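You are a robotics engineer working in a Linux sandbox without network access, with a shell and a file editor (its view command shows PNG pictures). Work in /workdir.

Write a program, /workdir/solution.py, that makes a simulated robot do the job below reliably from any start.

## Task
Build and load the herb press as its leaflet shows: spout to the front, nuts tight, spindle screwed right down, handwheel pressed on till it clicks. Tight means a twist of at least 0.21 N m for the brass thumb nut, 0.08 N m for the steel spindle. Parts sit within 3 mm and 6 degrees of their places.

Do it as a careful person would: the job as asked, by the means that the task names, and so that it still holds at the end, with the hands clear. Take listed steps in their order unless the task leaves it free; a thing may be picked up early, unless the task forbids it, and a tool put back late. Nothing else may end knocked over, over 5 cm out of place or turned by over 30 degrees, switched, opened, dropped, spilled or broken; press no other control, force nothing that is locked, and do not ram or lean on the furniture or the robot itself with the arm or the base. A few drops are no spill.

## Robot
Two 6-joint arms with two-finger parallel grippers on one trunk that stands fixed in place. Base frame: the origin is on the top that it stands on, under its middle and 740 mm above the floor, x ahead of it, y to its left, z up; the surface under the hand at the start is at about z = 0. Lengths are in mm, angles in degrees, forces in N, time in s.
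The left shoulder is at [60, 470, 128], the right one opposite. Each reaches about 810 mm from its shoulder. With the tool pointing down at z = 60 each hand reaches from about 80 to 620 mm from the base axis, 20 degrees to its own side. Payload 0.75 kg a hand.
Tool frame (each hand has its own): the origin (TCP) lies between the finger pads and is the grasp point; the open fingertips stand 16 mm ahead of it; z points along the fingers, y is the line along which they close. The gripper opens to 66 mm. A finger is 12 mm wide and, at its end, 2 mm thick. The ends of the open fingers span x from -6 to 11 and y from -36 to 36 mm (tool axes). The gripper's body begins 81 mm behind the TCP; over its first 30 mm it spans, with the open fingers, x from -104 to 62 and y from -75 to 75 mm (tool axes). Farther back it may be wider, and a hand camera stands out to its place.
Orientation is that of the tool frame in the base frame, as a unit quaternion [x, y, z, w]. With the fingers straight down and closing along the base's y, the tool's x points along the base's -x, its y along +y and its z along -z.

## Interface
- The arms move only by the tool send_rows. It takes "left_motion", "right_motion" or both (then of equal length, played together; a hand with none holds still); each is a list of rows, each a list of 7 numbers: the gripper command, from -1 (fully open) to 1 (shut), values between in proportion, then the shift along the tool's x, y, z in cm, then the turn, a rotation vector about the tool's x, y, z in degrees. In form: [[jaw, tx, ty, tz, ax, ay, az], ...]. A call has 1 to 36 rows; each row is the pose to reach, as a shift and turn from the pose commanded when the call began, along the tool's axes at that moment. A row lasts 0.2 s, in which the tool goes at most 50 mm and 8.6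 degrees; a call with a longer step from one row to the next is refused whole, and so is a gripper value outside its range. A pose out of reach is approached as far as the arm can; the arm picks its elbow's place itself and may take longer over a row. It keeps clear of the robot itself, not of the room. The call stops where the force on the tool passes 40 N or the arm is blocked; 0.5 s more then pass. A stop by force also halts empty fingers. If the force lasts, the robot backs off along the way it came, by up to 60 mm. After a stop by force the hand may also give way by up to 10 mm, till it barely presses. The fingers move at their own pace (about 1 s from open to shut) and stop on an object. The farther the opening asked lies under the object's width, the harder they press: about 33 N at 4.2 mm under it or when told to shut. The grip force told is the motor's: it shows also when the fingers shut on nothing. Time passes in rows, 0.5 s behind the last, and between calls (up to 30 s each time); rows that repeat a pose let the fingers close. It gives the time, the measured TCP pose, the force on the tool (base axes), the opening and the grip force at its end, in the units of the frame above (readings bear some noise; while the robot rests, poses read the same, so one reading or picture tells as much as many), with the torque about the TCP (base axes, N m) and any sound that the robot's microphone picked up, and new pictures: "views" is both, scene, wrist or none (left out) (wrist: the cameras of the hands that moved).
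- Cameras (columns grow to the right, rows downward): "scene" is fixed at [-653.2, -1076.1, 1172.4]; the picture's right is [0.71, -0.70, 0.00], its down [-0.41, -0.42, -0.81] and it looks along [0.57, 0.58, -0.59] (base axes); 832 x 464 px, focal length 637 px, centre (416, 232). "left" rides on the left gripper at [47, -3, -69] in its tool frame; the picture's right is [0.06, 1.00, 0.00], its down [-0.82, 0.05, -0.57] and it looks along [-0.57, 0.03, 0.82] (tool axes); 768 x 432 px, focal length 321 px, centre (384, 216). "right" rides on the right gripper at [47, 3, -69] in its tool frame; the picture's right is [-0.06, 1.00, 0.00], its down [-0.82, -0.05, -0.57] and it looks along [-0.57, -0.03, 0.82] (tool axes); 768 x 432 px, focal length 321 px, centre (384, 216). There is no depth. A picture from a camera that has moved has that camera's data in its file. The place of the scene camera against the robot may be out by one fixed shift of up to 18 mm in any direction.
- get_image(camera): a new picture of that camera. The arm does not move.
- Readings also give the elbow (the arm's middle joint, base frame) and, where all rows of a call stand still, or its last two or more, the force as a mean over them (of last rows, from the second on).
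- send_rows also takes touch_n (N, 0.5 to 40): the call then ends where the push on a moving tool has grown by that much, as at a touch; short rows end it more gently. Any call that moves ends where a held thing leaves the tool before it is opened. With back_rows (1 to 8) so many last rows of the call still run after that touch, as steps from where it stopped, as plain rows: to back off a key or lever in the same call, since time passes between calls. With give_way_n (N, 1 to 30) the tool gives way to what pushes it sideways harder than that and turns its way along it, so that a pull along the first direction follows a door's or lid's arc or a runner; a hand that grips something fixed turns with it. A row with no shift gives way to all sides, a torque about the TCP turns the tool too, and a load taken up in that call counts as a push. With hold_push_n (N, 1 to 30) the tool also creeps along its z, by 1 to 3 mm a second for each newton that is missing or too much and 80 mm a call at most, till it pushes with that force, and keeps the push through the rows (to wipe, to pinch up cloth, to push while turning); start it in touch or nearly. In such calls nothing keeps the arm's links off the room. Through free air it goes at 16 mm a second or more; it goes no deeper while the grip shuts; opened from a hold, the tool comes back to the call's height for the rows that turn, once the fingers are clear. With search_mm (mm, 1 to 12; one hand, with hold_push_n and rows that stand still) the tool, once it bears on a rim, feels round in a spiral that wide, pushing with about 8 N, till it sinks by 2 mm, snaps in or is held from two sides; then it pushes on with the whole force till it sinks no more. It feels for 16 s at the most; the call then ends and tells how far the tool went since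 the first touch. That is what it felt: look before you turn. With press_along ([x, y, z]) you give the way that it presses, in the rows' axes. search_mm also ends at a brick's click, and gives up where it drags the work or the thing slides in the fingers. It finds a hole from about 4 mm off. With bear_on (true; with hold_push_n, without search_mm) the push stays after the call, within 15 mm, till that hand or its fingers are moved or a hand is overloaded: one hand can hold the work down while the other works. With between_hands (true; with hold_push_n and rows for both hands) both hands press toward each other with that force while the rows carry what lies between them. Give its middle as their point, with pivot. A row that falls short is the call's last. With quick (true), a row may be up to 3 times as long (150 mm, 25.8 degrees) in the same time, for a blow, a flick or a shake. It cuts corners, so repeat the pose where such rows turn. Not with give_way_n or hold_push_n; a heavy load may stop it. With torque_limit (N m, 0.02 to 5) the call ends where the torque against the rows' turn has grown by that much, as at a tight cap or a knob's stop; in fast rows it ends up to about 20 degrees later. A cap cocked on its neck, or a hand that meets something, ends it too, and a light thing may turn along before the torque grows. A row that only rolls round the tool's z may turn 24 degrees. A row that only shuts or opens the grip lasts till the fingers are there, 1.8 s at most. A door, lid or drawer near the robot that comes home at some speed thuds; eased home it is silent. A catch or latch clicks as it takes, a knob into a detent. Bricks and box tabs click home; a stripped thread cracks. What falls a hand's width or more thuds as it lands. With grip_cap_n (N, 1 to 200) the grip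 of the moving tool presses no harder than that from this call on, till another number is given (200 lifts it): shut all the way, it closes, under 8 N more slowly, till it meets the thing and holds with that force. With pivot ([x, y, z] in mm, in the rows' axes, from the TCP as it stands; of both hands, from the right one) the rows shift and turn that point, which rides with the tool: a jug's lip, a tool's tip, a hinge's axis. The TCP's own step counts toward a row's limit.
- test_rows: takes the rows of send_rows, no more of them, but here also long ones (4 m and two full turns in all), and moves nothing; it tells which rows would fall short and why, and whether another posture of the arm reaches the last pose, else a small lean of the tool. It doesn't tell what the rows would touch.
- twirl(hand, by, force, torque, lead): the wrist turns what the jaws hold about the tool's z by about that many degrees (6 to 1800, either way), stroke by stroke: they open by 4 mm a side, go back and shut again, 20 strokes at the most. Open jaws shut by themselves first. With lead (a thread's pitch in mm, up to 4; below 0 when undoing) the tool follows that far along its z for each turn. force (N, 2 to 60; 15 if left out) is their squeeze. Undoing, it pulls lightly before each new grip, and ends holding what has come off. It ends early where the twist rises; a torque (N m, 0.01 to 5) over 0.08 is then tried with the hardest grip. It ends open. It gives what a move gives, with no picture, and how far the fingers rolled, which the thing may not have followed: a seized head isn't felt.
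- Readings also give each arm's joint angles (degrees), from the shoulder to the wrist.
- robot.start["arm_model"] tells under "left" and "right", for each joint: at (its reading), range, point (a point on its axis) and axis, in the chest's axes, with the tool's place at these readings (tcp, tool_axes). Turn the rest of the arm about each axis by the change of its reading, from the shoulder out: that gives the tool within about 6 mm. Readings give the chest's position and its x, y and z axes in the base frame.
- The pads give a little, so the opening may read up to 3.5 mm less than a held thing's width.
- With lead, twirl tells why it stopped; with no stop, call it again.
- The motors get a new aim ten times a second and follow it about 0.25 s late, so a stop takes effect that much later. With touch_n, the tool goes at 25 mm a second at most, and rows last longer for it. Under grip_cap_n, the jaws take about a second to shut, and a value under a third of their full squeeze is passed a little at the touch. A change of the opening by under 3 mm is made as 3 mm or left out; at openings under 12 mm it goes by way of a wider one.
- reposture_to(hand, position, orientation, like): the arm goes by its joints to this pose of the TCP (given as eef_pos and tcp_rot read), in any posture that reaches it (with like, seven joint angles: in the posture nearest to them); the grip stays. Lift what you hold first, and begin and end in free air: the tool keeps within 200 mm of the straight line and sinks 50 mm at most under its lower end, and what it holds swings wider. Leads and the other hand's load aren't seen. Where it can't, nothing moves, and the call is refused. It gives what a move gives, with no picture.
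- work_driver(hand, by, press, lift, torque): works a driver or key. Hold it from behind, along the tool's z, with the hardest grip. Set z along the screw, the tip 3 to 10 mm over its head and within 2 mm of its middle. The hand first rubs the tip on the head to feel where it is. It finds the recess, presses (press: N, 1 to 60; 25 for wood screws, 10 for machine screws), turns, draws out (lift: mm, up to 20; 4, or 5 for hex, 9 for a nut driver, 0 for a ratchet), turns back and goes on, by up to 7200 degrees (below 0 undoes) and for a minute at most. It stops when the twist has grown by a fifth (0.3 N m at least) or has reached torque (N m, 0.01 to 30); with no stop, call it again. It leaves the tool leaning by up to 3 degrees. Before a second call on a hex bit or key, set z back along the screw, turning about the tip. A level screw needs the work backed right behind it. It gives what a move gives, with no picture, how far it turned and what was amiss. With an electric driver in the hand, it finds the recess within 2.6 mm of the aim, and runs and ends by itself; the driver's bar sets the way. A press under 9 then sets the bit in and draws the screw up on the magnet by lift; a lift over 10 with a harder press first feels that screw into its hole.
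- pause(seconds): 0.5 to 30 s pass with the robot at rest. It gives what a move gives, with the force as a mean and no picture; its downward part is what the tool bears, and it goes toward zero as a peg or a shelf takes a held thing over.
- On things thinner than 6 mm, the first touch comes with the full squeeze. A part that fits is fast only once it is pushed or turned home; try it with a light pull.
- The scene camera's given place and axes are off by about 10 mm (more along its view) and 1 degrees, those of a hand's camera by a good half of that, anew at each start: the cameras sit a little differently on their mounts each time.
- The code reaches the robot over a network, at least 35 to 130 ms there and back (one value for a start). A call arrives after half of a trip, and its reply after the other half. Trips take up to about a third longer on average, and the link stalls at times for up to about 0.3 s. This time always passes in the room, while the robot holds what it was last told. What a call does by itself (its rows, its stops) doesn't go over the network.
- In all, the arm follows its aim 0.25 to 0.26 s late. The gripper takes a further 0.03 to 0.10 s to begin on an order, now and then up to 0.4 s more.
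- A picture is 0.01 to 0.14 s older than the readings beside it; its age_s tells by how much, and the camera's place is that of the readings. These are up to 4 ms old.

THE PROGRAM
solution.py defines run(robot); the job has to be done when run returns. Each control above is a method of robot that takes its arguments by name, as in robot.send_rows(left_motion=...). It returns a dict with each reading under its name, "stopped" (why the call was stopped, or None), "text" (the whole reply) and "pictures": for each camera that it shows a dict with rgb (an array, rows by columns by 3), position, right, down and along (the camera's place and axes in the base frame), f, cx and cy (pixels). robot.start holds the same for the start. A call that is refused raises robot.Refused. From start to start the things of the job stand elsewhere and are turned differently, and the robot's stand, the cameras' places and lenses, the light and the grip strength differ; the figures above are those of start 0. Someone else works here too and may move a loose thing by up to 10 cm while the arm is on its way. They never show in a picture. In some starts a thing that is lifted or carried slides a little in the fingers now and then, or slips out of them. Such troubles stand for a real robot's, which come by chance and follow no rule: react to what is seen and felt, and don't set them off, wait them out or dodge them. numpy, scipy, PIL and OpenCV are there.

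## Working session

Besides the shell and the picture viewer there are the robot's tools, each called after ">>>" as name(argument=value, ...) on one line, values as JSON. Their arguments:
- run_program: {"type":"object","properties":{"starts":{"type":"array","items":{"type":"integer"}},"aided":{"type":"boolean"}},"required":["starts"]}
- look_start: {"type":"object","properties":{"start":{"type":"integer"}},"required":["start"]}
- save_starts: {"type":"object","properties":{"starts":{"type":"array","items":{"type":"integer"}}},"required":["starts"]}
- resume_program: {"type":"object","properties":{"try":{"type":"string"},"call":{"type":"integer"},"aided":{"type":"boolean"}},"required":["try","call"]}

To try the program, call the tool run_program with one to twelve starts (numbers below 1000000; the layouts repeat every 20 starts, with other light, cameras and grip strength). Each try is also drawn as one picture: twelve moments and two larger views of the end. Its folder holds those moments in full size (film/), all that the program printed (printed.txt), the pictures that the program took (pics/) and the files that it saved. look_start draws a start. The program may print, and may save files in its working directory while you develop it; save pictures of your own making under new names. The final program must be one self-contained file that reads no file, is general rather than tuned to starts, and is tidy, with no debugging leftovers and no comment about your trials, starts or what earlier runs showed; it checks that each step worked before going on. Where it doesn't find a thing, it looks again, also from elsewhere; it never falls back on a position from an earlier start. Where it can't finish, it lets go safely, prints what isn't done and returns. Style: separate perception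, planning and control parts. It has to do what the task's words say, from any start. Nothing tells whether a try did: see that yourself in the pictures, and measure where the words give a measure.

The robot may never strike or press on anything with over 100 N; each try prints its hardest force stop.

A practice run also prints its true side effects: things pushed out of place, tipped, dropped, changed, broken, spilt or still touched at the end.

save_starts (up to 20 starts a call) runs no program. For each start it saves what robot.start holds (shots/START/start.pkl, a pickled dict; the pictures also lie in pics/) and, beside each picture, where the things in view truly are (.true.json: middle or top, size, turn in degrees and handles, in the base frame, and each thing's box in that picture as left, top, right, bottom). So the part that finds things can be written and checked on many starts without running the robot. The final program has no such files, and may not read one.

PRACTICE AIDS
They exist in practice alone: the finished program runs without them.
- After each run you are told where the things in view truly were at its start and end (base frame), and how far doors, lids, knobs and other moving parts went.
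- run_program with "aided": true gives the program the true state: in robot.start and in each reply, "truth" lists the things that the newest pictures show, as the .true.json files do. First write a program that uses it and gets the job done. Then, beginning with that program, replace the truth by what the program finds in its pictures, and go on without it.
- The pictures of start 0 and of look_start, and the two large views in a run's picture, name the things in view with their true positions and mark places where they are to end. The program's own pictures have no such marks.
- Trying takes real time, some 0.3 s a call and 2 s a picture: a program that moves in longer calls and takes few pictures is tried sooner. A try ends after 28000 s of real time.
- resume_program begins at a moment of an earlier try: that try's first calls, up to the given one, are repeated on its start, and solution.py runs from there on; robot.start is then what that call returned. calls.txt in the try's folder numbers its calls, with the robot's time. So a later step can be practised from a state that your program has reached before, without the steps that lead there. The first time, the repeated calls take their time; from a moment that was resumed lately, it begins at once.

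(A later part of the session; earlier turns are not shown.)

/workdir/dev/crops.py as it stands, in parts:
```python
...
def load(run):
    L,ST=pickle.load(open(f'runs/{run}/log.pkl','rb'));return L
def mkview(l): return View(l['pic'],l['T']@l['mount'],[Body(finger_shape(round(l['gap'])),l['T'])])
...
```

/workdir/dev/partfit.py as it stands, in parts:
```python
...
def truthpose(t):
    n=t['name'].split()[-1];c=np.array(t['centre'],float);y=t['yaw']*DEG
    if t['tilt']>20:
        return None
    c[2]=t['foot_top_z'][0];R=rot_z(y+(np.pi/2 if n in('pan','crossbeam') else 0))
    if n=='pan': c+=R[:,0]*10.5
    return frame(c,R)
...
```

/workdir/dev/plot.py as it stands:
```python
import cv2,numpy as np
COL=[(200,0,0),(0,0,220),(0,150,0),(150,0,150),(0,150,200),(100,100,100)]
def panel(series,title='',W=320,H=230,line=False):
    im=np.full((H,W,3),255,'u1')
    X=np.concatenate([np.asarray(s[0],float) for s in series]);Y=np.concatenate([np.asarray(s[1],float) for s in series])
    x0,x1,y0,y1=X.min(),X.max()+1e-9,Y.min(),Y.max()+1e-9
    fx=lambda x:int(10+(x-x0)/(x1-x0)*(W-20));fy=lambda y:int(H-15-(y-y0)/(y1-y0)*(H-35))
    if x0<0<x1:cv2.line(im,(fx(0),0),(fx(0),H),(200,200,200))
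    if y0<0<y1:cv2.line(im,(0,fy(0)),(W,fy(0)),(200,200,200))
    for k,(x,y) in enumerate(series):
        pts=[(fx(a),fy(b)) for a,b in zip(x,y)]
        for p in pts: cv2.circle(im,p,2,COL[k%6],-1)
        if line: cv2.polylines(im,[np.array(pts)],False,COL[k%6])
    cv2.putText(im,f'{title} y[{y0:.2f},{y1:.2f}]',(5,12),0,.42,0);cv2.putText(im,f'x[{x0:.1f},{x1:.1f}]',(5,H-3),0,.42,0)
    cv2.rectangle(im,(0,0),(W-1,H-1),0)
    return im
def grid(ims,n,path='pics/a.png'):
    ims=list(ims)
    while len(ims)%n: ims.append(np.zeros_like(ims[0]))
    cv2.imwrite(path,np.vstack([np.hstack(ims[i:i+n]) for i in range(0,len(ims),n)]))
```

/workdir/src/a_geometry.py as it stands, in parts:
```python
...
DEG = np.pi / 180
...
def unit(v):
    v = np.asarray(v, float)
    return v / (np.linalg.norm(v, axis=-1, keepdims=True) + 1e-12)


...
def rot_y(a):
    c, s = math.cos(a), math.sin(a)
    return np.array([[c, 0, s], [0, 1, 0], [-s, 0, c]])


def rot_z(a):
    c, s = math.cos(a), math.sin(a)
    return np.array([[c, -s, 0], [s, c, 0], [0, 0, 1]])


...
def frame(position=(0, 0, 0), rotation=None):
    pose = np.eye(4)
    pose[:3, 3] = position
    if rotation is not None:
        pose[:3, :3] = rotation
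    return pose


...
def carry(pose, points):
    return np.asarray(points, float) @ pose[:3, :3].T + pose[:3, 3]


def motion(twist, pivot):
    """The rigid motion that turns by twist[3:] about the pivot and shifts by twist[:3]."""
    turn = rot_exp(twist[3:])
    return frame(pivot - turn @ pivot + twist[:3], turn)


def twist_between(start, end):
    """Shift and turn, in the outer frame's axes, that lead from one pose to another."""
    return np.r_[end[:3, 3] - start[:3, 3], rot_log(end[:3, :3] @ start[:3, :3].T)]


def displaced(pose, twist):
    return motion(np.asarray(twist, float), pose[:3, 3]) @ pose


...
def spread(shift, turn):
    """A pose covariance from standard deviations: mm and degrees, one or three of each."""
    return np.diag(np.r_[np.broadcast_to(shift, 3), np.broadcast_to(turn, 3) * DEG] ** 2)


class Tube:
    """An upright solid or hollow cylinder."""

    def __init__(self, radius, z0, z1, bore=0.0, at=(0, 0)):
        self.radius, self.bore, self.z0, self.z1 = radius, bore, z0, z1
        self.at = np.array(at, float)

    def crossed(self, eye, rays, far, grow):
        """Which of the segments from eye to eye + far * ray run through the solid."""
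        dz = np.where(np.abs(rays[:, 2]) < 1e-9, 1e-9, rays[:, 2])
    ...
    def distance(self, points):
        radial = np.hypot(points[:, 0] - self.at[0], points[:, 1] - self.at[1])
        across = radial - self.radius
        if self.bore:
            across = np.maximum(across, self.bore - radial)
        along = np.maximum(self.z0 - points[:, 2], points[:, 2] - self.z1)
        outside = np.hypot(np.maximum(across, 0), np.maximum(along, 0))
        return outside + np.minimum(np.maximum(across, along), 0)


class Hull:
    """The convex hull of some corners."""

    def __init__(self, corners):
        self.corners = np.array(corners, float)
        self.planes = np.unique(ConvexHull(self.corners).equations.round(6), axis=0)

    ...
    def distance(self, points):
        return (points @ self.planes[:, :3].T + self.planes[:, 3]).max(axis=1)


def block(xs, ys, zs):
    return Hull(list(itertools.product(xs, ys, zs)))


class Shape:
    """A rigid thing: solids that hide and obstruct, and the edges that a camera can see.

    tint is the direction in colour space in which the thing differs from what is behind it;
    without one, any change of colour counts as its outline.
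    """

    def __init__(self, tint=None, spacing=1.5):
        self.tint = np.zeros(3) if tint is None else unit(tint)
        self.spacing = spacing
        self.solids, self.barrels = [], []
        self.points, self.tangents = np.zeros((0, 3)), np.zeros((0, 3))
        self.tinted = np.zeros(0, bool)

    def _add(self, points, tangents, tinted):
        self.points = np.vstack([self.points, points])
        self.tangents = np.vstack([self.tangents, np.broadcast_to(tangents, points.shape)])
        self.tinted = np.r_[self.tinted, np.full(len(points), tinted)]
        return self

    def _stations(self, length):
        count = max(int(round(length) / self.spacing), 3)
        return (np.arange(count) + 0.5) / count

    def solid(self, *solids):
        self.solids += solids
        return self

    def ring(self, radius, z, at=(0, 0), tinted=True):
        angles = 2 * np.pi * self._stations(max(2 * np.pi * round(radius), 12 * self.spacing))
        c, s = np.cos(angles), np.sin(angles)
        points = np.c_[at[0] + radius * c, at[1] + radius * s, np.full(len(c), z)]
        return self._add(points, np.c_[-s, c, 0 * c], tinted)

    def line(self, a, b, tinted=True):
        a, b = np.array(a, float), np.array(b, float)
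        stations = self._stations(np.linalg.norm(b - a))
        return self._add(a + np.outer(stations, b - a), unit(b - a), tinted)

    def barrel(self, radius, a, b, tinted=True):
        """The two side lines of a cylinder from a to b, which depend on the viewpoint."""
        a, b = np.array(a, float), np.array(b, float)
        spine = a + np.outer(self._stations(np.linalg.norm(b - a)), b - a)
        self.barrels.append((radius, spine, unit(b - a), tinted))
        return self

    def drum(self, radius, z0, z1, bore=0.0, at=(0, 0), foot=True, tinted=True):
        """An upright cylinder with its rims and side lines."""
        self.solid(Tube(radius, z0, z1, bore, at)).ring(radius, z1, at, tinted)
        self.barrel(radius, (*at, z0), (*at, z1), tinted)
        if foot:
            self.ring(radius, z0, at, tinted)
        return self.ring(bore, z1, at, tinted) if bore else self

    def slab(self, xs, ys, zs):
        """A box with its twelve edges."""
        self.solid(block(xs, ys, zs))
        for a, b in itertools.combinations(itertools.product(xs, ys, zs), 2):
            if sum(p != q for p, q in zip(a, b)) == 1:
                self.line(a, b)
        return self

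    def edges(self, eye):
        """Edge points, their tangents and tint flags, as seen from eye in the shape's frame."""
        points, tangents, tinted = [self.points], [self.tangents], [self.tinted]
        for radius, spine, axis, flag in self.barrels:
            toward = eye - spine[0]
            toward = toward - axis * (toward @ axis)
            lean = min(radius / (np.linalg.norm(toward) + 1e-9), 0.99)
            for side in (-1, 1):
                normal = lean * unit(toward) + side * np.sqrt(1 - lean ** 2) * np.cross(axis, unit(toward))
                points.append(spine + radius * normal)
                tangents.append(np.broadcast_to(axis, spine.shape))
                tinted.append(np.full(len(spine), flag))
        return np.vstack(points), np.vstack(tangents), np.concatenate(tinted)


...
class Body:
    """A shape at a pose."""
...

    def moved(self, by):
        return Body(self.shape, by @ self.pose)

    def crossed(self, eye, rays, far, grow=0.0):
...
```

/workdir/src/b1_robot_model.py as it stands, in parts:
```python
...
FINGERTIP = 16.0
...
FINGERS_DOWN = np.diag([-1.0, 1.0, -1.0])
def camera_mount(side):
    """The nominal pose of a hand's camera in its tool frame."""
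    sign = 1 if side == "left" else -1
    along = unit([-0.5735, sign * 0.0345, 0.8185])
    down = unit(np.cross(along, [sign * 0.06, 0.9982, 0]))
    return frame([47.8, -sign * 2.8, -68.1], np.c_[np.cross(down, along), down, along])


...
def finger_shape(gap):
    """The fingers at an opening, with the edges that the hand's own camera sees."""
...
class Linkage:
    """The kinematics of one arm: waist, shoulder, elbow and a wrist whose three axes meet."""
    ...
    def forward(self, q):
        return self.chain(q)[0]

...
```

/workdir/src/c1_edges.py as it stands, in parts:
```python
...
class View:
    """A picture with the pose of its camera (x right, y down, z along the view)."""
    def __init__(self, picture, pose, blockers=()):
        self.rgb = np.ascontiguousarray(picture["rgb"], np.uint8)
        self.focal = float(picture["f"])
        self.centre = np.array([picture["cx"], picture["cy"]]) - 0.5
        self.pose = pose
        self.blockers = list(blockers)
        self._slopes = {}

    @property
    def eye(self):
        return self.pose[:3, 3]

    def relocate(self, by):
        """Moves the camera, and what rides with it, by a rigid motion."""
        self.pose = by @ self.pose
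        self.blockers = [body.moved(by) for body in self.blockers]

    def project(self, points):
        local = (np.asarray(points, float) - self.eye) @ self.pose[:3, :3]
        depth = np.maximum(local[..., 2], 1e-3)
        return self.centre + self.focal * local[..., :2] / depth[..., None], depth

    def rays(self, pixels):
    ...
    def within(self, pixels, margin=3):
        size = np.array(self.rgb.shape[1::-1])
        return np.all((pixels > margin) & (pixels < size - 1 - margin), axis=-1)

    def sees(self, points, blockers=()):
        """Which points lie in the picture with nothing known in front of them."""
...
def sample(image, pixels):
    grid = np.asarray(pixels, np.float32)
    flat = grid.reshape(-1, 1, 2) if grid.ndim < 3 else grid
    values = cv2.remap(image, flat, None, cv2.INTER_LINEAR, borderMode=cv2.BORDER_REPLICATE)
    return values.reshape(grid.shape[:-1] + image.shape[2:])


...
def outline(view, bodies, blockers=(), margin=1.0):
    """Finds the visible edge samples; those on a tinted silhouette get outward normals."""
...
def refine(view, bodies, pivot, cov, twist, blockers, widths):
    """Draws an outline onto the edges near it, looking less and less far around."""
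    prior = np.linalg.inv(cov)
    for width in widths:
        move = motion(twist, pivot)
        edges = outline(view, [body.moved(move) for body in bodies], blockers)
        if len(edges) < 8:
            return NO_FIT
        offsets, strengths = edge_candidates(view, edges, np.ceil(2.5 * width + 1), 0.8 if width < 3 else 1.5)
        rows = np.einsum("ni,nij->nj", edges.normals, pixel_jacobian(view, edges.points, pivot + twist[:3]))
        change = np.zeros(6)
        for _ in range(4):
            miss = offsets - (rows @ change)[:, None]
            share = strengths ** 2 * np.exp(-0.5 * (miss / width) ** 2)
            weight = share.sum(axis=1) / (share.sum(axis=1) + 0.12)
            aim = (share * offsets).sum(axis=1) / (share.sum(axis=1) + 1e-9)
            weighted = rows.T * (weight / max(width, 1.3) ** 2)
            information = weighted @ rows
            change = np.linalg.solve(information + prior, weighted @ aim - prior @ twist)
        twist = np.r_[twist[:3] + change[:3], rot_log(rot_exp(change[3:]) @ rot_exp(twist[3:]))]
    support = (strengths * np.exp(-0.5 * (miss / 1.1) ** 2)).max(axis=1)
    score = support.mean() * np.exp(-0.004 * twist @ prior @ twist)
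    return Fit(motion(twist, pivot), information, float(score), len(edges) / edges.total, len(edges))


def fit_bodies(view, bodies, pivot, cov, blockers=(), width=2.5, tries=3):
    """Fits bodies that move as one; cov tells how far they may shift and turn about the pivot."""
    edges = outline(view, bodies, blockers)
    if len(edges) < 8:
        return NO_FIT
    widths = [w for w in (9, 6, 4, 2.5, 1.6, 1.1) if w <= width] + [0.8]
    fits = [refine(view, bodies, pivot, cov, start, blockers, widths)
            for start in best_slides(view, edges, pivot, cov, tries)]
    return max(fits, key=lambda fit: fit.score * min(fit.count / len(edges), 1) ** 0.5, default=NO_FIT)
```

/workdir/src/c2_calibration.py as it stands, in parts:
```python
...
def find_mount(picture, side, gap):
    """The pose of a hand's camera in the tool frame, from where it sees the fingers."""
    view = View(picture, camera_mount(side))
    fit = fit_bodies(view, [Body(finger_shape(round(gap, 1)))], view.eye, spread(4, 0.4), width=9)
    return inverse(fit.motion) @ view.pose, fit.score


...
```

View /workdir/start0/pics/000_scene.png

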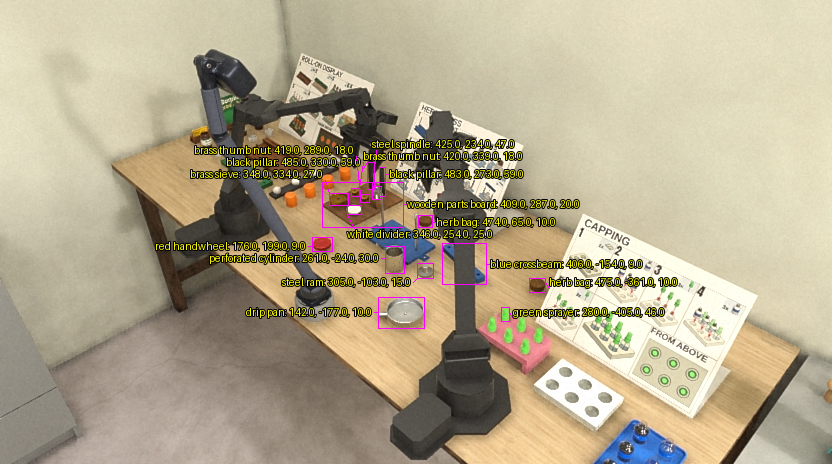

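```bash
cd /workdir && python3 - <<'E'
import pickle,cv2,numpy as np
L,T,S=pickle.load(open('runs/009_start3/log.pkl','rb'))
print(len(L)); 
for t in T: print({k:(v if k!='handles' else '') for k,v in t.items()})
ims=[L[i]['pic']['rgb'][::-1,::-1,::-1] for i in (1,2,11,14)]
cv2.imwrite('pics/a.png',np.vstack([np.hstack(ims[:2]),np.hstack(ims[2:])]))
E
```

```text
18
{'name': 'drip pan', 'centre': [461.0, 59.0, 10.0], 'size': [98.0, 119.0, 20.0], 'yaw': 170.0, 'tilt': 0, 'foot_top_z': [0.0, 20.0]}
{'name': 'brass sieve', 'centre': [337.0, 310.0, 27.0], 'size': [60.0, 60.0, 10.0], 'yaw': -80.0, 'tilt': 0, 'foot_top_z': [22.0, 32.0]}
{'name': 'perforated cylinder', 'centre': [299.0, -123.0, 30.0], 'size': [51.0, 51.0, 60.0], 'yaw': 78.0, 'tilt': 0, 'foot_top_z': [0.0, 60.0]}
{'name': 'herb bag', 'centre': [221.0, -127.0, 10.0], 'size': [44.0, 44.0, 20.0], 'yaw': -120.0, 'tilt': 0, 'foot_top_z': [0.0, 20.0]}
{'name': 'white divider', 'centre': [351.0, 231.0, 25.0], 'size': [44.0, 44.0, 6.0], 'yaw': -80.0, 'tilt': 0, 'foot_top_z': [22.0, 28.0]}
{'name': 'herb bag', 'centre': [469.0, -159.0, 10.0], 'size': [44.0, 44.0, 20.0], 'yaw': -103.0, 'tilt': 0, 'foot_top_z': [0.0, 20.0]}
{'name': 'steel ram', 'centre': [531.0, -228.0, 15.0], 'size': [45.0, 45.0, 30.0], 'yaw': -165.0, 'tilt': 0, 'foot_top_z': [0.0, 30.0]}
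{'name': 'black pillar', 'centre': [472.0, 333.0, 59.0], 'size': [18.0, 18.0, 98.0], 'yaw': -80.0, 'tilt': 0, 'foot_top_z': [10.0, 108.0]}
{'name': 'black pillar', 'centre': [482.0, 277.0, 59.0], 'size': [18.0, 18.0, 98.0], 'yaw': -80.0, 'tilt': 0, 'foot_top_z': [10.0, 108.0]}
{'name': 'blue crossbeam', 'centre': [139.0, -79.0, 9.0], 'size': [176.0, 28.0, 18.0], 'yaw': 101.0, 'tilt': 0, 'foot_top_z': [0.0, 18.0]}
{'name': 'brass thumb nut', 'centre': [407.0, 329.0, 18.0], 'size': [28.0, 28.0, 15.0], 'yaw': -80.0, 'tilt': 0, 'foot_top_z': [10.0, 25.0]}
{'name': 'brass thumb nut', 'centre': [416.0, 280.0, 18.0], 'size': [28.0, 28.0, 15.0], 'yaw': -80.0, 'tilt': 0, 'foot_top_z': [10.0, 25.0]}
{'name': 'steel spindle', 'centre': [449.0, 152.0, 11.0], 'size': [26.0, 26.0, 75.0], 'yaw': 135.0, 'tilt': 81, 'foot_top_z': [-11.0, 32.0]}
{'name': 'red handwheel', 'centre': [145.0, 192.0, 9.0], 'size': [55.0, 55.0, 18.0], 'yaw': -36.0, 'tilt': 0, 'foot_top_z': [0.0, 18.0]}
{'name': 'green sprayer', 'centre': [280.0, -455.0, 46.0], 'size': [20.0, 20.0, 72.0], 'yaw': -28.0, 'tilt': 0, 'foot_top_z': [10.0, 82.0]}
{'name': 'green sprayer', 'centre': [280.0, -405.0, 46.0], 'size': [20.0, 20.0, 72.0], 'yaw': -59.0, 'tilt': 0, 'foot_top_z': [10.0, 82.0]}
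{'name': 'green sprayer', 'centre': [230.0, -455.0, 46.0], 'size': [20.0, 20.0, 72.0], 'yaw': 65.0, 'tilt': 0, 'foot_top_z': [10.0, 82.0]}
{'name': 'orange cap', 'centre': [245.0, 450.0, 20.0], 'size': [37.0, 37.0, 40.0], 'yaw': -90.0, 'tilt': 0, 'foot_top_z': [0.0, 40.0]}
{'name': 'orange cap', 'centre': [320.0, 450.0, 20.0], 'size': [37.0, 37.0, 40.0], 'yaw': -90.0, 'tilt': 0, 'foot_top_z': [0.0, 40.0]}
```

View /workdir/pics/a.png

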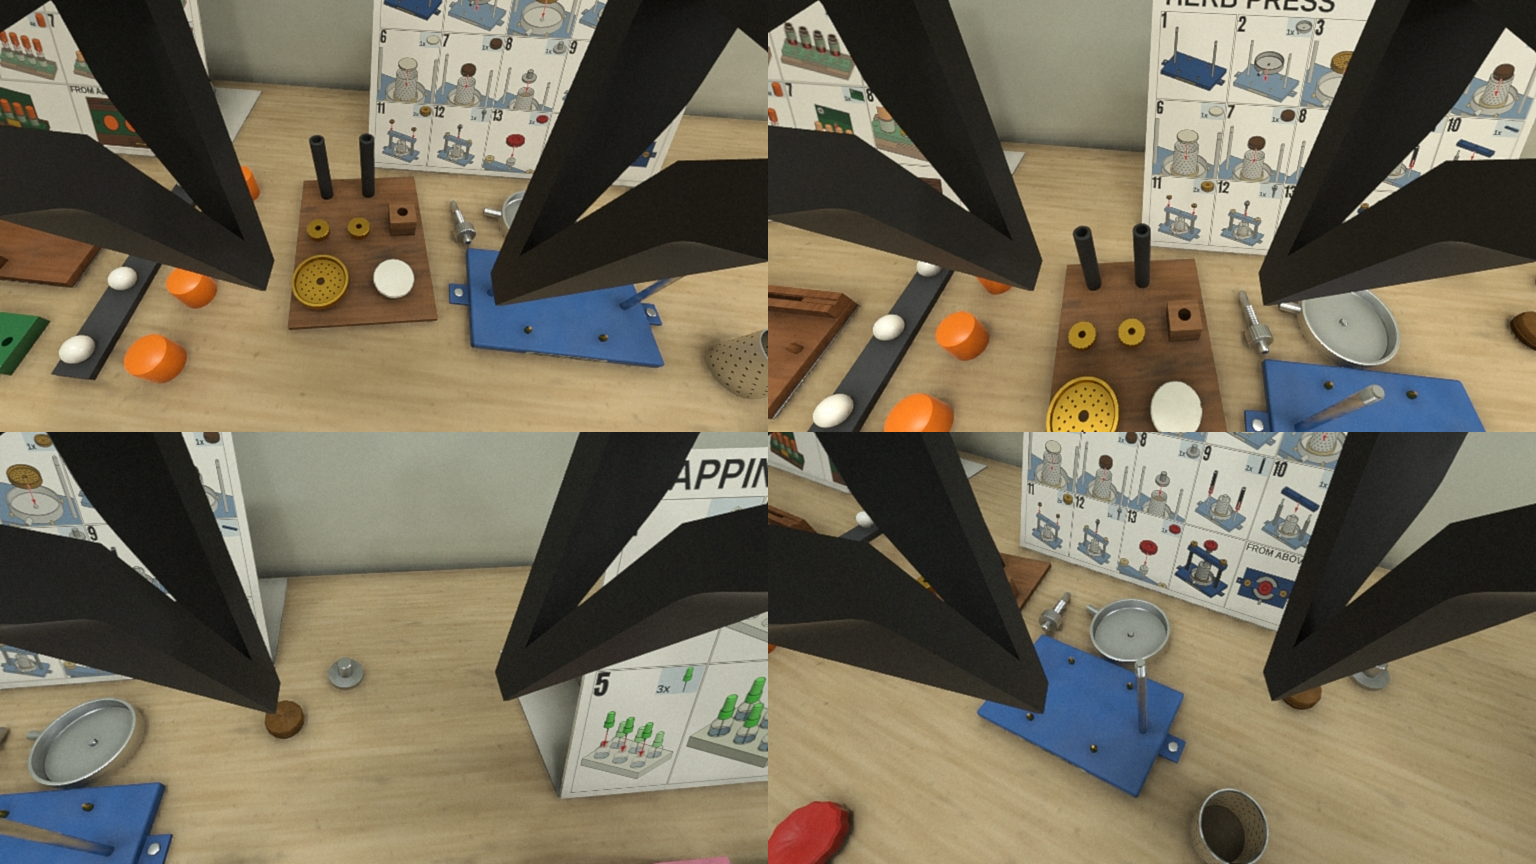

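```bash
cd /workdir && cat dev/crops.py && cd dev && python3 - <<'E'
import os;os.chdir('/workdir')
import sys;sys.path.insert(0,'dev')
from crops import *
ALL=[l for s in(0,4,7) for l in load(f'008_start{s}')];ims=[]
for n,idx in (('handwheel',(0,2,5,8)),('nut',(0,2)),('spindle',(2,5))):
    L=[l for l in ALL if l['tag']==n];print(n,len(L))
    for i in idx:
        l=L[min(i,len(L)-1)];v=mkview(l);c,d=v.project(np.array(l['truth']['centre'],float));s=max(l['truth']['size'])*v.focal/d*1.4;z=380/s
        ims.append(cv2.warpAffine(v.rgb[:,:,::-1],np.array([[-1/z,0,c[0]+s/2],[0,-1/z,c[1]+s/2]]),(380,380),flags=cv2.INTER_CUBIC|cv2.WARP_INVERSE_MAP))
grid(ims,4)
E
```

```text
from core import *
def load(run):
    L,ST=pickle.load(open(f'runs/{run}/log.pkl','rb'));return L
def mkview(l): return View(l['pic'],l['T']@l['mount'],[Body(finger_shape(round(l['gap'])),l['T'])])
def crop(l,c,size,out=380):
    v=mkview(l);p,d=v.project(c);s=size*321/d*1.15
    M=np.array([[-s/out,0,p[0]+s/2],[0,-s/out,p[1]+s/2]])
    return cv2.warpAffine(v.rgb[:,:,::-1],M,(out,out),flags=cv2.INTER_CUBIC|cv2.WARP_INVERSE_MAP)
if __name__=='__main__':
    ims=[]
    for spec in sys.argv[1:]:
        s,tag,idx=spec.split(':');L=[l for l in load('008_start'+s) if l['tag']==tag]
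        for i in idx:
            l=L[int(i)]
            if tag=='rod': c=l['B'][:3,3]+[0,72 if l['h']=='left' else -72,136];size=25
            else:
                c=np.array(l['truth']['centre']);size=max(l['truth']['size'])*1.1
                if tag=='pillar':c=c+[0,0,42];size=40
            ims.append(crop(l,c,size))
    grid(ims,5)
handwheel 9
nut 18
spindle 8
```

View /workdir/pics/a.png

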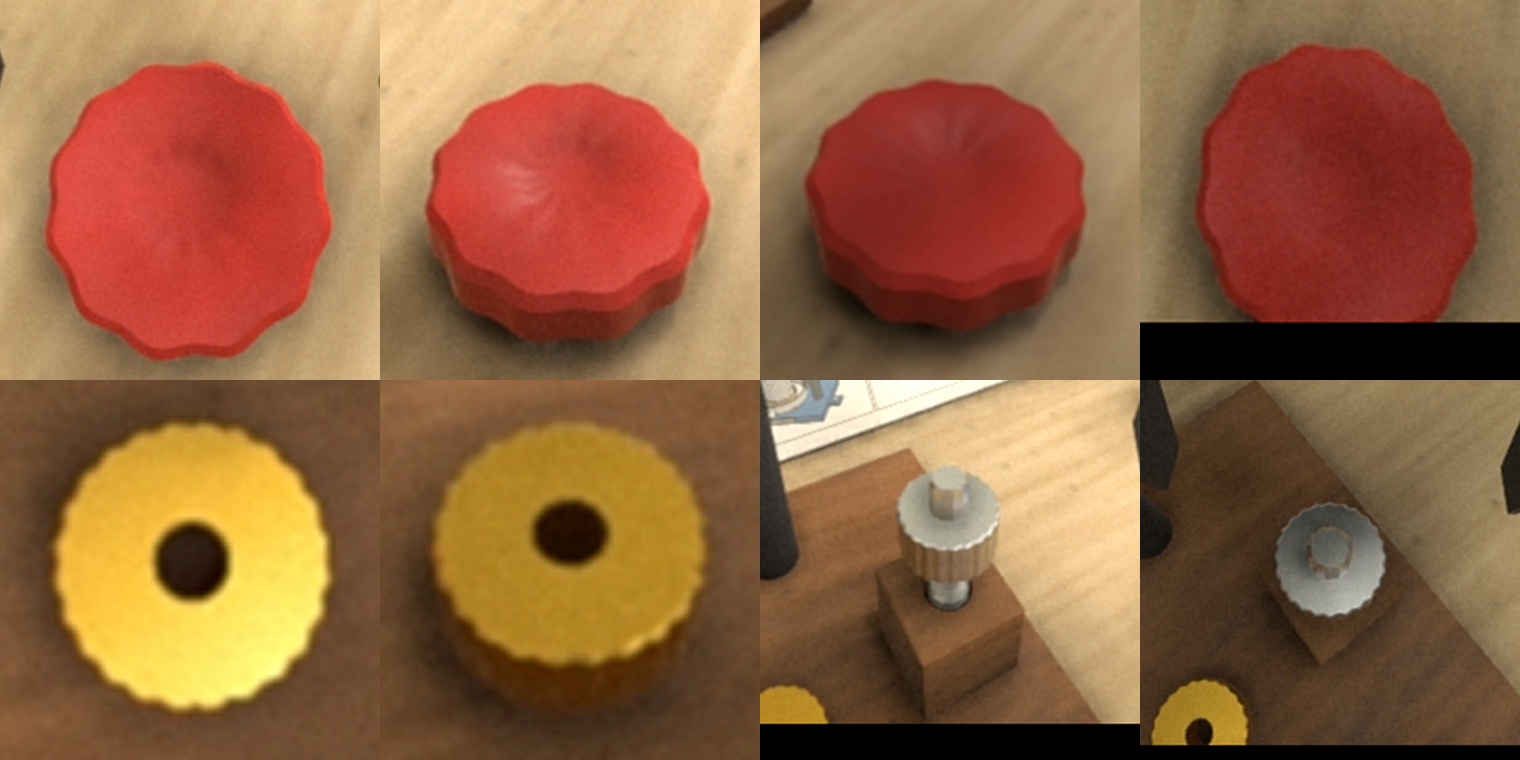

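```bash
cd /workdir && python3 - <<'E'
import re
s=open('src/a_geometry.py').read()
s=s.replace('''        return outside + np.minimum(np.maximum(across, along), 0)
''','''        return outside + np.minimum(np.maximum(across, along), 0)

    def surface(self, step):
        """Points on the wall and on the top."""
        circles = [(self.radius, z) for z in stations(self.z0, self.z1, step)]
        circles += [(r, self.z1) for r in stations(self.bore, self.radius, step)[:-1]]
        return np.array([(*self.at + r * np.array([math.cos(a), math.sin(a)]), z) for r, z in circles
                         for a in stations(0, 2 * np.pi, min(step / (r + 1e-3), 1.1))[1:]])
''')
s=s.replace('''        return (points @ self.planes[:, :3].T + self.planes[:, 3]).max(axis=1)
''','''        return (points @ self.planes[:, :3].T + self.planes[:, 3]).max(axis=1)

    def surface(self, step):
        """Points on the faces of the box around the hull."""
        axes = [stations(low, high, step) for low, high in zip(self.corners.min(axis=0), self.corners.max(axis=0))]
        points = np.array(list(itertools.product(*axes)))
        return points[self.distance(points) > -0.1]
''')
s=s.replace('''class Tube:
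''','''def stations(low, high, step):
    """Evenly spaced values from low to high, no more than a step apart."""
    return np.linspace(low, high, int(np.ceil((high - low) / step)) + 1)


class Tube:
''')
s=s.replace('''    without one, any change of colour counts as its outline.
    """

    def __init__(self, tint=None, spacing=1.5):
        self.tint = np.zeros(3) if tint is None else unit(tint)
        self.spacing = spacing
''','''    without one, any change of colour counts as its outline. ripple tells how far the true
    outline strays from the modelled one.
    """

    def __init__(self, tint=None, spacing=1.5, ripple=0.0):
        self.tint = np.zeros(3) if tint is None else unit(tint)
        self.spacing, self.ripple = spacing, ripple
''')
s=s.replace('_stations(','_fractions(').replace('''        stations = self._fractions(np.linalg.norm(b - a))
        return self._add(a + np.outer(stations, b - a), unit(b - a), tinted)''','''        return self._add(a + np.outer(self._fractions(np.linalg.norm(b - a)), b - a), unit(b - a), tinted)''')
s=s.replace('''    def edges(self, eye):''','''    @functools.cached_property
    def cloud(self):
        return np.vstack([solid.surface(6.0) for solid in self.solids])

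    def edges(self, eye):''')
s=s.replace('''    def moved(self, by):
        return Body(self.shape, by @ self.pose)
''','''    @property
    def cloud(self):
        return carry(self.pose, self.shape.cloud)

    def moved(self, by):
        return Body(self.shape, by @ self.pose)
''')
open('src/a_geometry.py','w').write(s)
s=open('src/c1_edges.py').read()
s=s.replace('''    support = (strengths * np.exp(-0.5 * (miss / 1.1) ** 2)).max(axis=1)''','''    support = (strengths * np.exp(-0.5 * (miss / (width + 0.3)) ** 2)).max(axis=1)''')
s=s.replace('''    widths = [w for w in (9, 6, 4, 2.5, 1.6, 1.1) if w <= width] + [0.8]
''','''    finest = 0.8 + bodies[0].shape.ripple * view.focal / view.project(edges.points)[1].mean()
    widths = [max(w, finest) for w in (9, 6, 4, 2.5, 1.6, 1.1, 0.8) if w <= width]
''')
open('src/c1_edges.py','w').write(s)
E
cat > dev/hw.py <<'E'
from partfit import *
def hw(p):
    S=Shape((1,-1,-.5),1.5,.55).solid(Tube(p['R'],p['z0'],p['z']),Tube(p['T'],p['z0'],18))
    return S.ring(p['R'],p['z']).ring(p['R'],p['z0']).ring(p['T'],18).barrel(p['R'],(0,0,p['z0']),(0,0,p['z']))
ALL=[l for s in(0,4,7) for l in load(f'008_start{s}')];ims=[]
p=dict(R=26.7,z=15.8,z0=3,T=25.3)
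for l in ALL:
    if l['tag']!='handwheel':continue
    T=truthpose(l['truth']);v=mkview(l)
    f=fit_bodies(v,[Body(hw(p),T)],T[:3,3],spread((3,3,1.5),(.25,.25,.1)),width=4)
    print(round(f.score,2),twist_between(T,f.motion@T)[:3])
    B=Body(hw(p),f.motion@T);e=outline(v,[B]);s=np.ptp(e.pixels,axis=0).max()*1.2;c=(e.pixels.max(0)+e.pixels.min(0))/2;z=380/s
    im=cv2.warpAffine(v.rgb[:,:,::-1],np.array([[1/z,0,c[0]-s/2],[0,1/z,c[1]-s/2]]),(380,380),flags=cv2.INTER_CUBIC|cv2.WARP_INVERSE_MAP)
    for q,t in zip(e.pixels,e.tints):cv2.circle(im,tuple(((q-c+s/2)*z*8).astype(int)),7,(0,255,0) if t.any() else (255,0,255),-1,cv2.LINE_AA,3)
    ims.append(im)
grid([ims[i] for i in(0,2,5,8)],4)
E
timeout 200 python3 dev/hw.py
```

```text
0.6 [-0.47  1.91  1.33]
0.6 [0.23 2.21 0.43]
0.52 [-0.07  1.91 -1.03]
0.57 [0.24 1.03 1.41]
0.53 [1.15 1.65 0.79]
0.5 [ 0.24  0.93 -0.63]
0.58 [-0.25  0.88  2.01]
0.61 [-0.17  0.11  3.05]
0.61 [-0.16  0.    3.4 ]
```

View /workdir/pics/a.png

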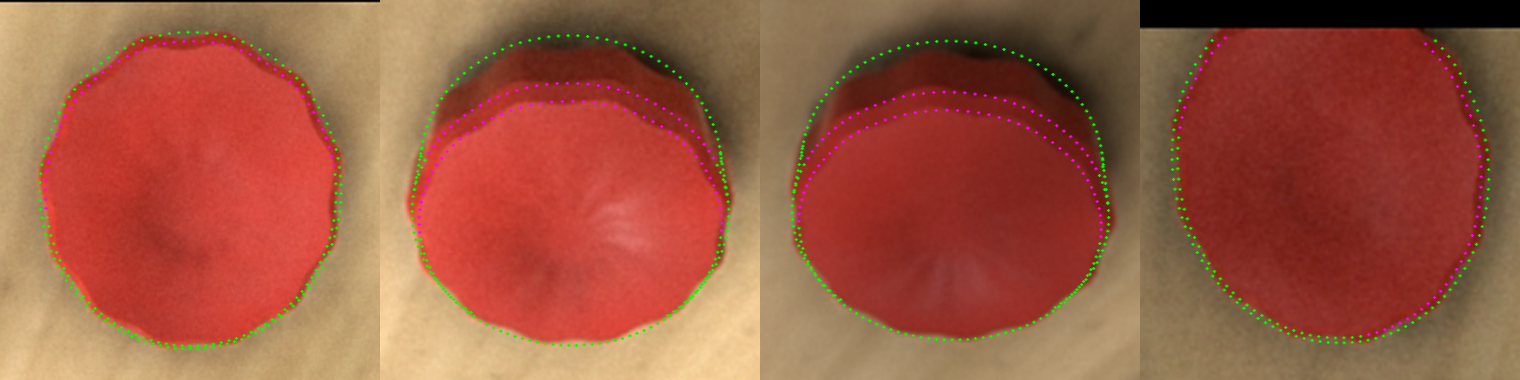

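```bash
cd /workdir && cat > src/b2_things.py <<'E'
# ======================================================================================
# Models: the press and its parts (each with its origin at the middle of its underside)
# ======================================================================================

PLATE_TOP, BOARD_TOP, PEDESTAL_TOP = 12.0, 10.0, 22.0
ROD_Y, ROD_TOP = 72.0, 141.5
BLUE, BRASS = (-1, 0, 1), (1, 0.7, -1.2)


def base_shapes():
    """The blue plate with its lugs, and the rods, pins and bolts on it."""
    plate, fittings = Shape(BLUE, 2.5).slab((-57.2, 57.2), (-94, 94), (2.5, PLATE_TOP)), Shape()
    for side in (-1, 1):
        plate.solid(block((-11.7, 11.7), (side * 94, side * 115.3), (0, 3.8)))
        for z in (0, 3.8):
            plate.line((-11.7, side * 115.3, z), (11.7, side * 115.3, z))
            for x in (-11.7, 11.7):
                plate.line((x, side * 115.3, z), (x, side * 95, z))
        rod = (0, side * ROD_Y)
        fittings.solid(Tube(3.76, PLATE_TOP, ROD_TOP - 1, at=rod)).barrel(3.76, (*rod, 13), (*rod, 137))
        fittings.ring(3.06, ROD_TOP, rod).ring(4.6, 6.6, (0, side * 105.7))
        for pin in ((-37.76, side * 37.76), (37.76, side * 37.76)):
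            fittings.solid(Tube(3, PLATE_TOP, 19, at=pin)).ring(3, PLATE_TOP, pin).barrel(3, (*pin, 12), (*pin, 17))
    return plate, fittings


def pan_shape():
    shape = Shape(None, 2.0).solid(Tube(48.9, 0, 19.5, 46), Tube(48, 0, 5), Tube(2.5, 0, 8.7),
                                   block((-70, -49), (-4, 4), (8.5, 16.5)))
    return shape.ring(48.9, 19.5).ring(46, 19.5).ring(44.6, 5).ring(2.8, 9).barrel(5.3, (-69, 0, 12.5), (-51, 0, 12.5))


def sieve_shape():
    return Shape(BRASS).drum(29.94, 0, 10, 27.2).solid(Tube(29, 0, 4.8, 4.47)).ring(4.47, 4.8).ring(26.2, 4.8)


def cylinder_shape():
    return Shape().solid(Tube(25.1, 0, 59, 23.6)).ring(25.13, 60).ring(24.1, 57).ring(23.4, 0)


def bag_shape():
    shape = Shape((-0.3, -0.6, -1)).solid(Tube(21.3, 1, 19))
    return shape.ring(21.3, 19).ring(21.3, 3.5).barrel(21.3, (0, 0, 4), (0, 0, 17))


def divider_shape():
    return Shape((1, 1, 1)).solid(Tube(22, 1.45, 5.3)).ring(22, 5.3).ring(22, 1.45)


def ram_shape():
    shape = Shape().solid(Tube(22.33, 0, 8.5), Tube(9.08, 0, 29.2))
    return shape.ring(22.33, 8.5).ring(9.08, 8.5).ring(7.95, 30).barrel(9.08, (0, 0, 10), (0, 0, 29))


def pillar_shape():
    shape = Shape((-1, -1, -1)).solid(Tube(8.84, 0, 97.5, 5.7))
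    return shape.ring(8.84, 97.5).ring(5.7, 98).ring(8.84, 0.5).barrel(8.84, (0, 0, 1), (0, 0, 97))


def beam_shape():
    shape = Shape(BLUE, 2.0).slab((-13.9, 13.9), (-87.9, 87.9), (1, 18)).ring(6.42, 18, tinted=False)
    return shape.ring(4.77, 18, (0, ROD_Y), False).ring(4.77, 18, (0, -ROD_Y), False)


def nut_shape():
    return Shape(BRASS, 1.0).drum(13.6, 5.5, 14.6, 3.66).solid(Tube(8, 0, 6, 3.66))


def spindle_shape():
    shape = Shape(None, 1.0).drum(12.5, 51.2, 64.7).solid(Tube(4.7, 60, 74), Tube(5.5, 25, 52), Tube(4.7, 0.5, 30))
    shape.barrel(4.7, (0, 0, 65), (0, 0, 74)).barrel(5.5, (0, 0, 28), (0, 0, 47)).barrel(4.7, (0, 0, 3), (0, 0, 22))
    return shape.ring(3.9, 75)


def handwheel_shape():
    return Shape((1, -1, -0.5), ripple=0.55).drum(26.7, 5, 15.8).solid(Tube(25.3, 5, 18), Tube(10, 0, 6)).ring(25.3, 18)


@dataclass
class Grasp:
    """A pose of the tool in a part's frame; pinch is the point between the pads there."""
    pose: np.ndarray
    pinch: np.ndarray
    width: float
    lean: float


def grasps(top, depth, width, leans=(0, 8, 16, 25, 35, 45), off=0.0, turns=(0,), pad=1.5):
    """Grasps from above that reach depth below the top of two faces, leaning about the closing line."""
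    found = []
    for turn, lean, flip in itertools.product(turns, sorted({*leans, *np.negative(leans)}), (0, np.pi)[:1 + (off > 0)]):
        pinch = rot_z(turn * DEG) @ [0, off, top - depth / 2]
        axes = rot_z(turn * DEG + flip) @ rot_y(-lean * DEG) @ FINGERS_DOWN
        found.append(Grasp(frame(pinch - axes @ [pad, 0, FINGERTIP - depth / 2], axes), pinch, width, lean * DEG))
    return found


def twins(count, height=None):
    """The motions that lay a part onto itself: turns about its axis, and end over end if its height is given."""
    turns = [frame(rotation=rot_z(2 * np.pi * k / count)) for k in range(count)]
    return turns + [frame((0, 0, height), rot_y(np.pi)) @ turn for turn in turns if height]


def lying(lift, tilt=90):
    return frame((0, 0, lift), rot_y(tilt * DEG))


@dataclass(eq=False)
class Kind:
    """What is known of a sort of part.

    face is the height of the outline that shows best from above, level what it is laid out
    on, and tipped are its other ways of resting on a level top.
    """
    name: str
    shape: Shape
    radius: float
    height: float
    face: float
    twins: list
    grasps: list
    level: float = 0.0
    tipped: tuple = ()

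    @property
    def round(self):
        return len(self.twins) > 4


PAN = Kind("drip pan", pan_shape(), 49, 20, 19.5, twins(1),
           grasps(19.5, 11, 3, (0, 10, 20, 30), 47.5, range(0, 360, 12)))
SIEVE = Kind("sieve", sieve_shape(), 30, 10, 10, twins(24), grasps(10, 7, 60, (0, 8, 16, 25)), PEDESTAL_TOP)
CYLINDER = Kind("cylinder", cylinder_shape(), 25.5, 60, 59, twins(24, 60), grasps(60, 20, 51), tipped=(lying(25.5),))
BAG = Kind("herb bag", bag_shape(), 22, 20, 19, twins(24, 20), grasps(19, 11, 43), tipped=(lying(21.5),))
DIVIDER = Kind("divider", divider_shape(), 22, 6, 5.3, twins(24, 6), grasps(6, 5, 44, (0, 8, 16)), PEDESTAL_TOP)
RAM = Kind("ram", ram_shape(), 22.5, 30, 8.5, twins(24), grasps(30, 15, 18))
PILLAR = Kind("pillar", pillar_shape(), 9, 98, 97.5, twins(24, 98), grasps(98, 24, 18), BOARD_TOP, (lying(9),))
BEAM = Kind("crossbeam", beam_shape(), 88, 18, 18, twins(2, 18), grasps(18, 14, 28, (0, 8, 16, 25)))
NUT = Kind("thumb nut", nut_shape(), 14, 15, 14.6, twins(24), grasps(15, 11, 28, pad=0), BOARD_TOP)
SPINDLE = Kind("spindle", spindle_shape(), 13, 75, 64.7, twins(24), grasps(64.7, 12, 25.5, pad=0), BOARD_TOP,
               (lying(4.7, 81),))
HANDWHEEL = Kind("handwheel", handwheel_shape(), 27.5, 18, 17, twins(24), grasps(17, 12, 54, (0, 8, 16, 25)))
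KIT = (PAN, SIEVE, CYLINDER, BAG, BAG, DIVIDER, RAM, PILLAR, PILLAR, BEAM, NUT, NUT, SPINDLE, HANDWHEEL)
E
cat > dev/surv.py <<'E'
from core import *
KN={k.name.split()[-1]:k for k in KIT}
def truthpose(t):
    n=t['name'].split()[-1];c=np.array(t['centre'],float);y=t['yaw']*DEG
    if t['tilt']>20: return None
    c[2]=t['foot_top_z'][0];R=rot_z(y+(np.pi/2 if n in('pan','crossbeam') else 0))
    if n=='pan': c+=R[:,0]*10.5
    return frame(c,R)
def loadsurvey(s,run='009'):
    L,T,S=pickle.load(open(f'runs/{run}_start{s}/log.pkl','rb'))
    lk={h:Linkage((60,470*sg,128)) for h,sg in(('left',1),('right',-1))};mount={}
    for h in lk:
        ms=[find_mount(l['pic'],h,l['gap']) for l in L if l['h']==h][:4]
        tw=np.median([twist_between(camera_mount(h),m) for m,sc in ms],0);mount[h]=displaced(camera_mount(h),tw)
    return L,T,lk,mount
def mk(l,T,mount): return View(l['pic'],T@mount[l['h']],[Body(finger_shape(round(l['gap'])),T)])
def rectify(v,img,z,X):
    P=np.dstack([X,np.full(X.shape[:2],z)]);px,d=v.project(P);return sample(img,px),v.within(px)&(d>15)
if __name__=='__main__':
  ims=[]
  for s in (1,2,3,6,10,13,14,15,16,17):
    L,T,lk,mount=loadsurvey(s);X=np.stack(np.meshgrid(np.arange(0,720,4.),np.arange(-500,500,4.),indexing='ij'),-1)
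    acc=0;n=0
    for l in L:
        v=mk(l,lk[l['h']].forward(l['q']),mount);c,ok=rectify(v,v.rgb,12,X);c=c.astype('f4')+5
        ok&=v.sees(np.dstack([X,np.full(X.shape[:2],12)]).reshape(-1,3)).reshape(ok.shape)
        acc=acc+ok*(c[...,2]>1.35*c[...,0]);n=n+ok
    m=(acc/np.maximum(n,1)).astype('f4');b=cv2.blur(m,(47,29));i=np.unravel_index(b.argmax(),b.shape);print(s,X[i],b.max().round(2))
    ims.append((m*255).astype('u1')[::-1,::-1])
  grid(ims,5)
E
timeout 500 python3 dev/surv.py
```

```text
1 [352. -16.] 0.93
2 [352.  60.] 0.79
3 [344.  56.] 0.93
6 [356.  56.] 0.89
10 [352.  72.] 0.87
13 [368. 168.] 0.91
14 [360.  52.] 0.9
15 [332. -44.] 0.91
16 [356.  52.] 0.93
17 [344. 140.] 0.88
```

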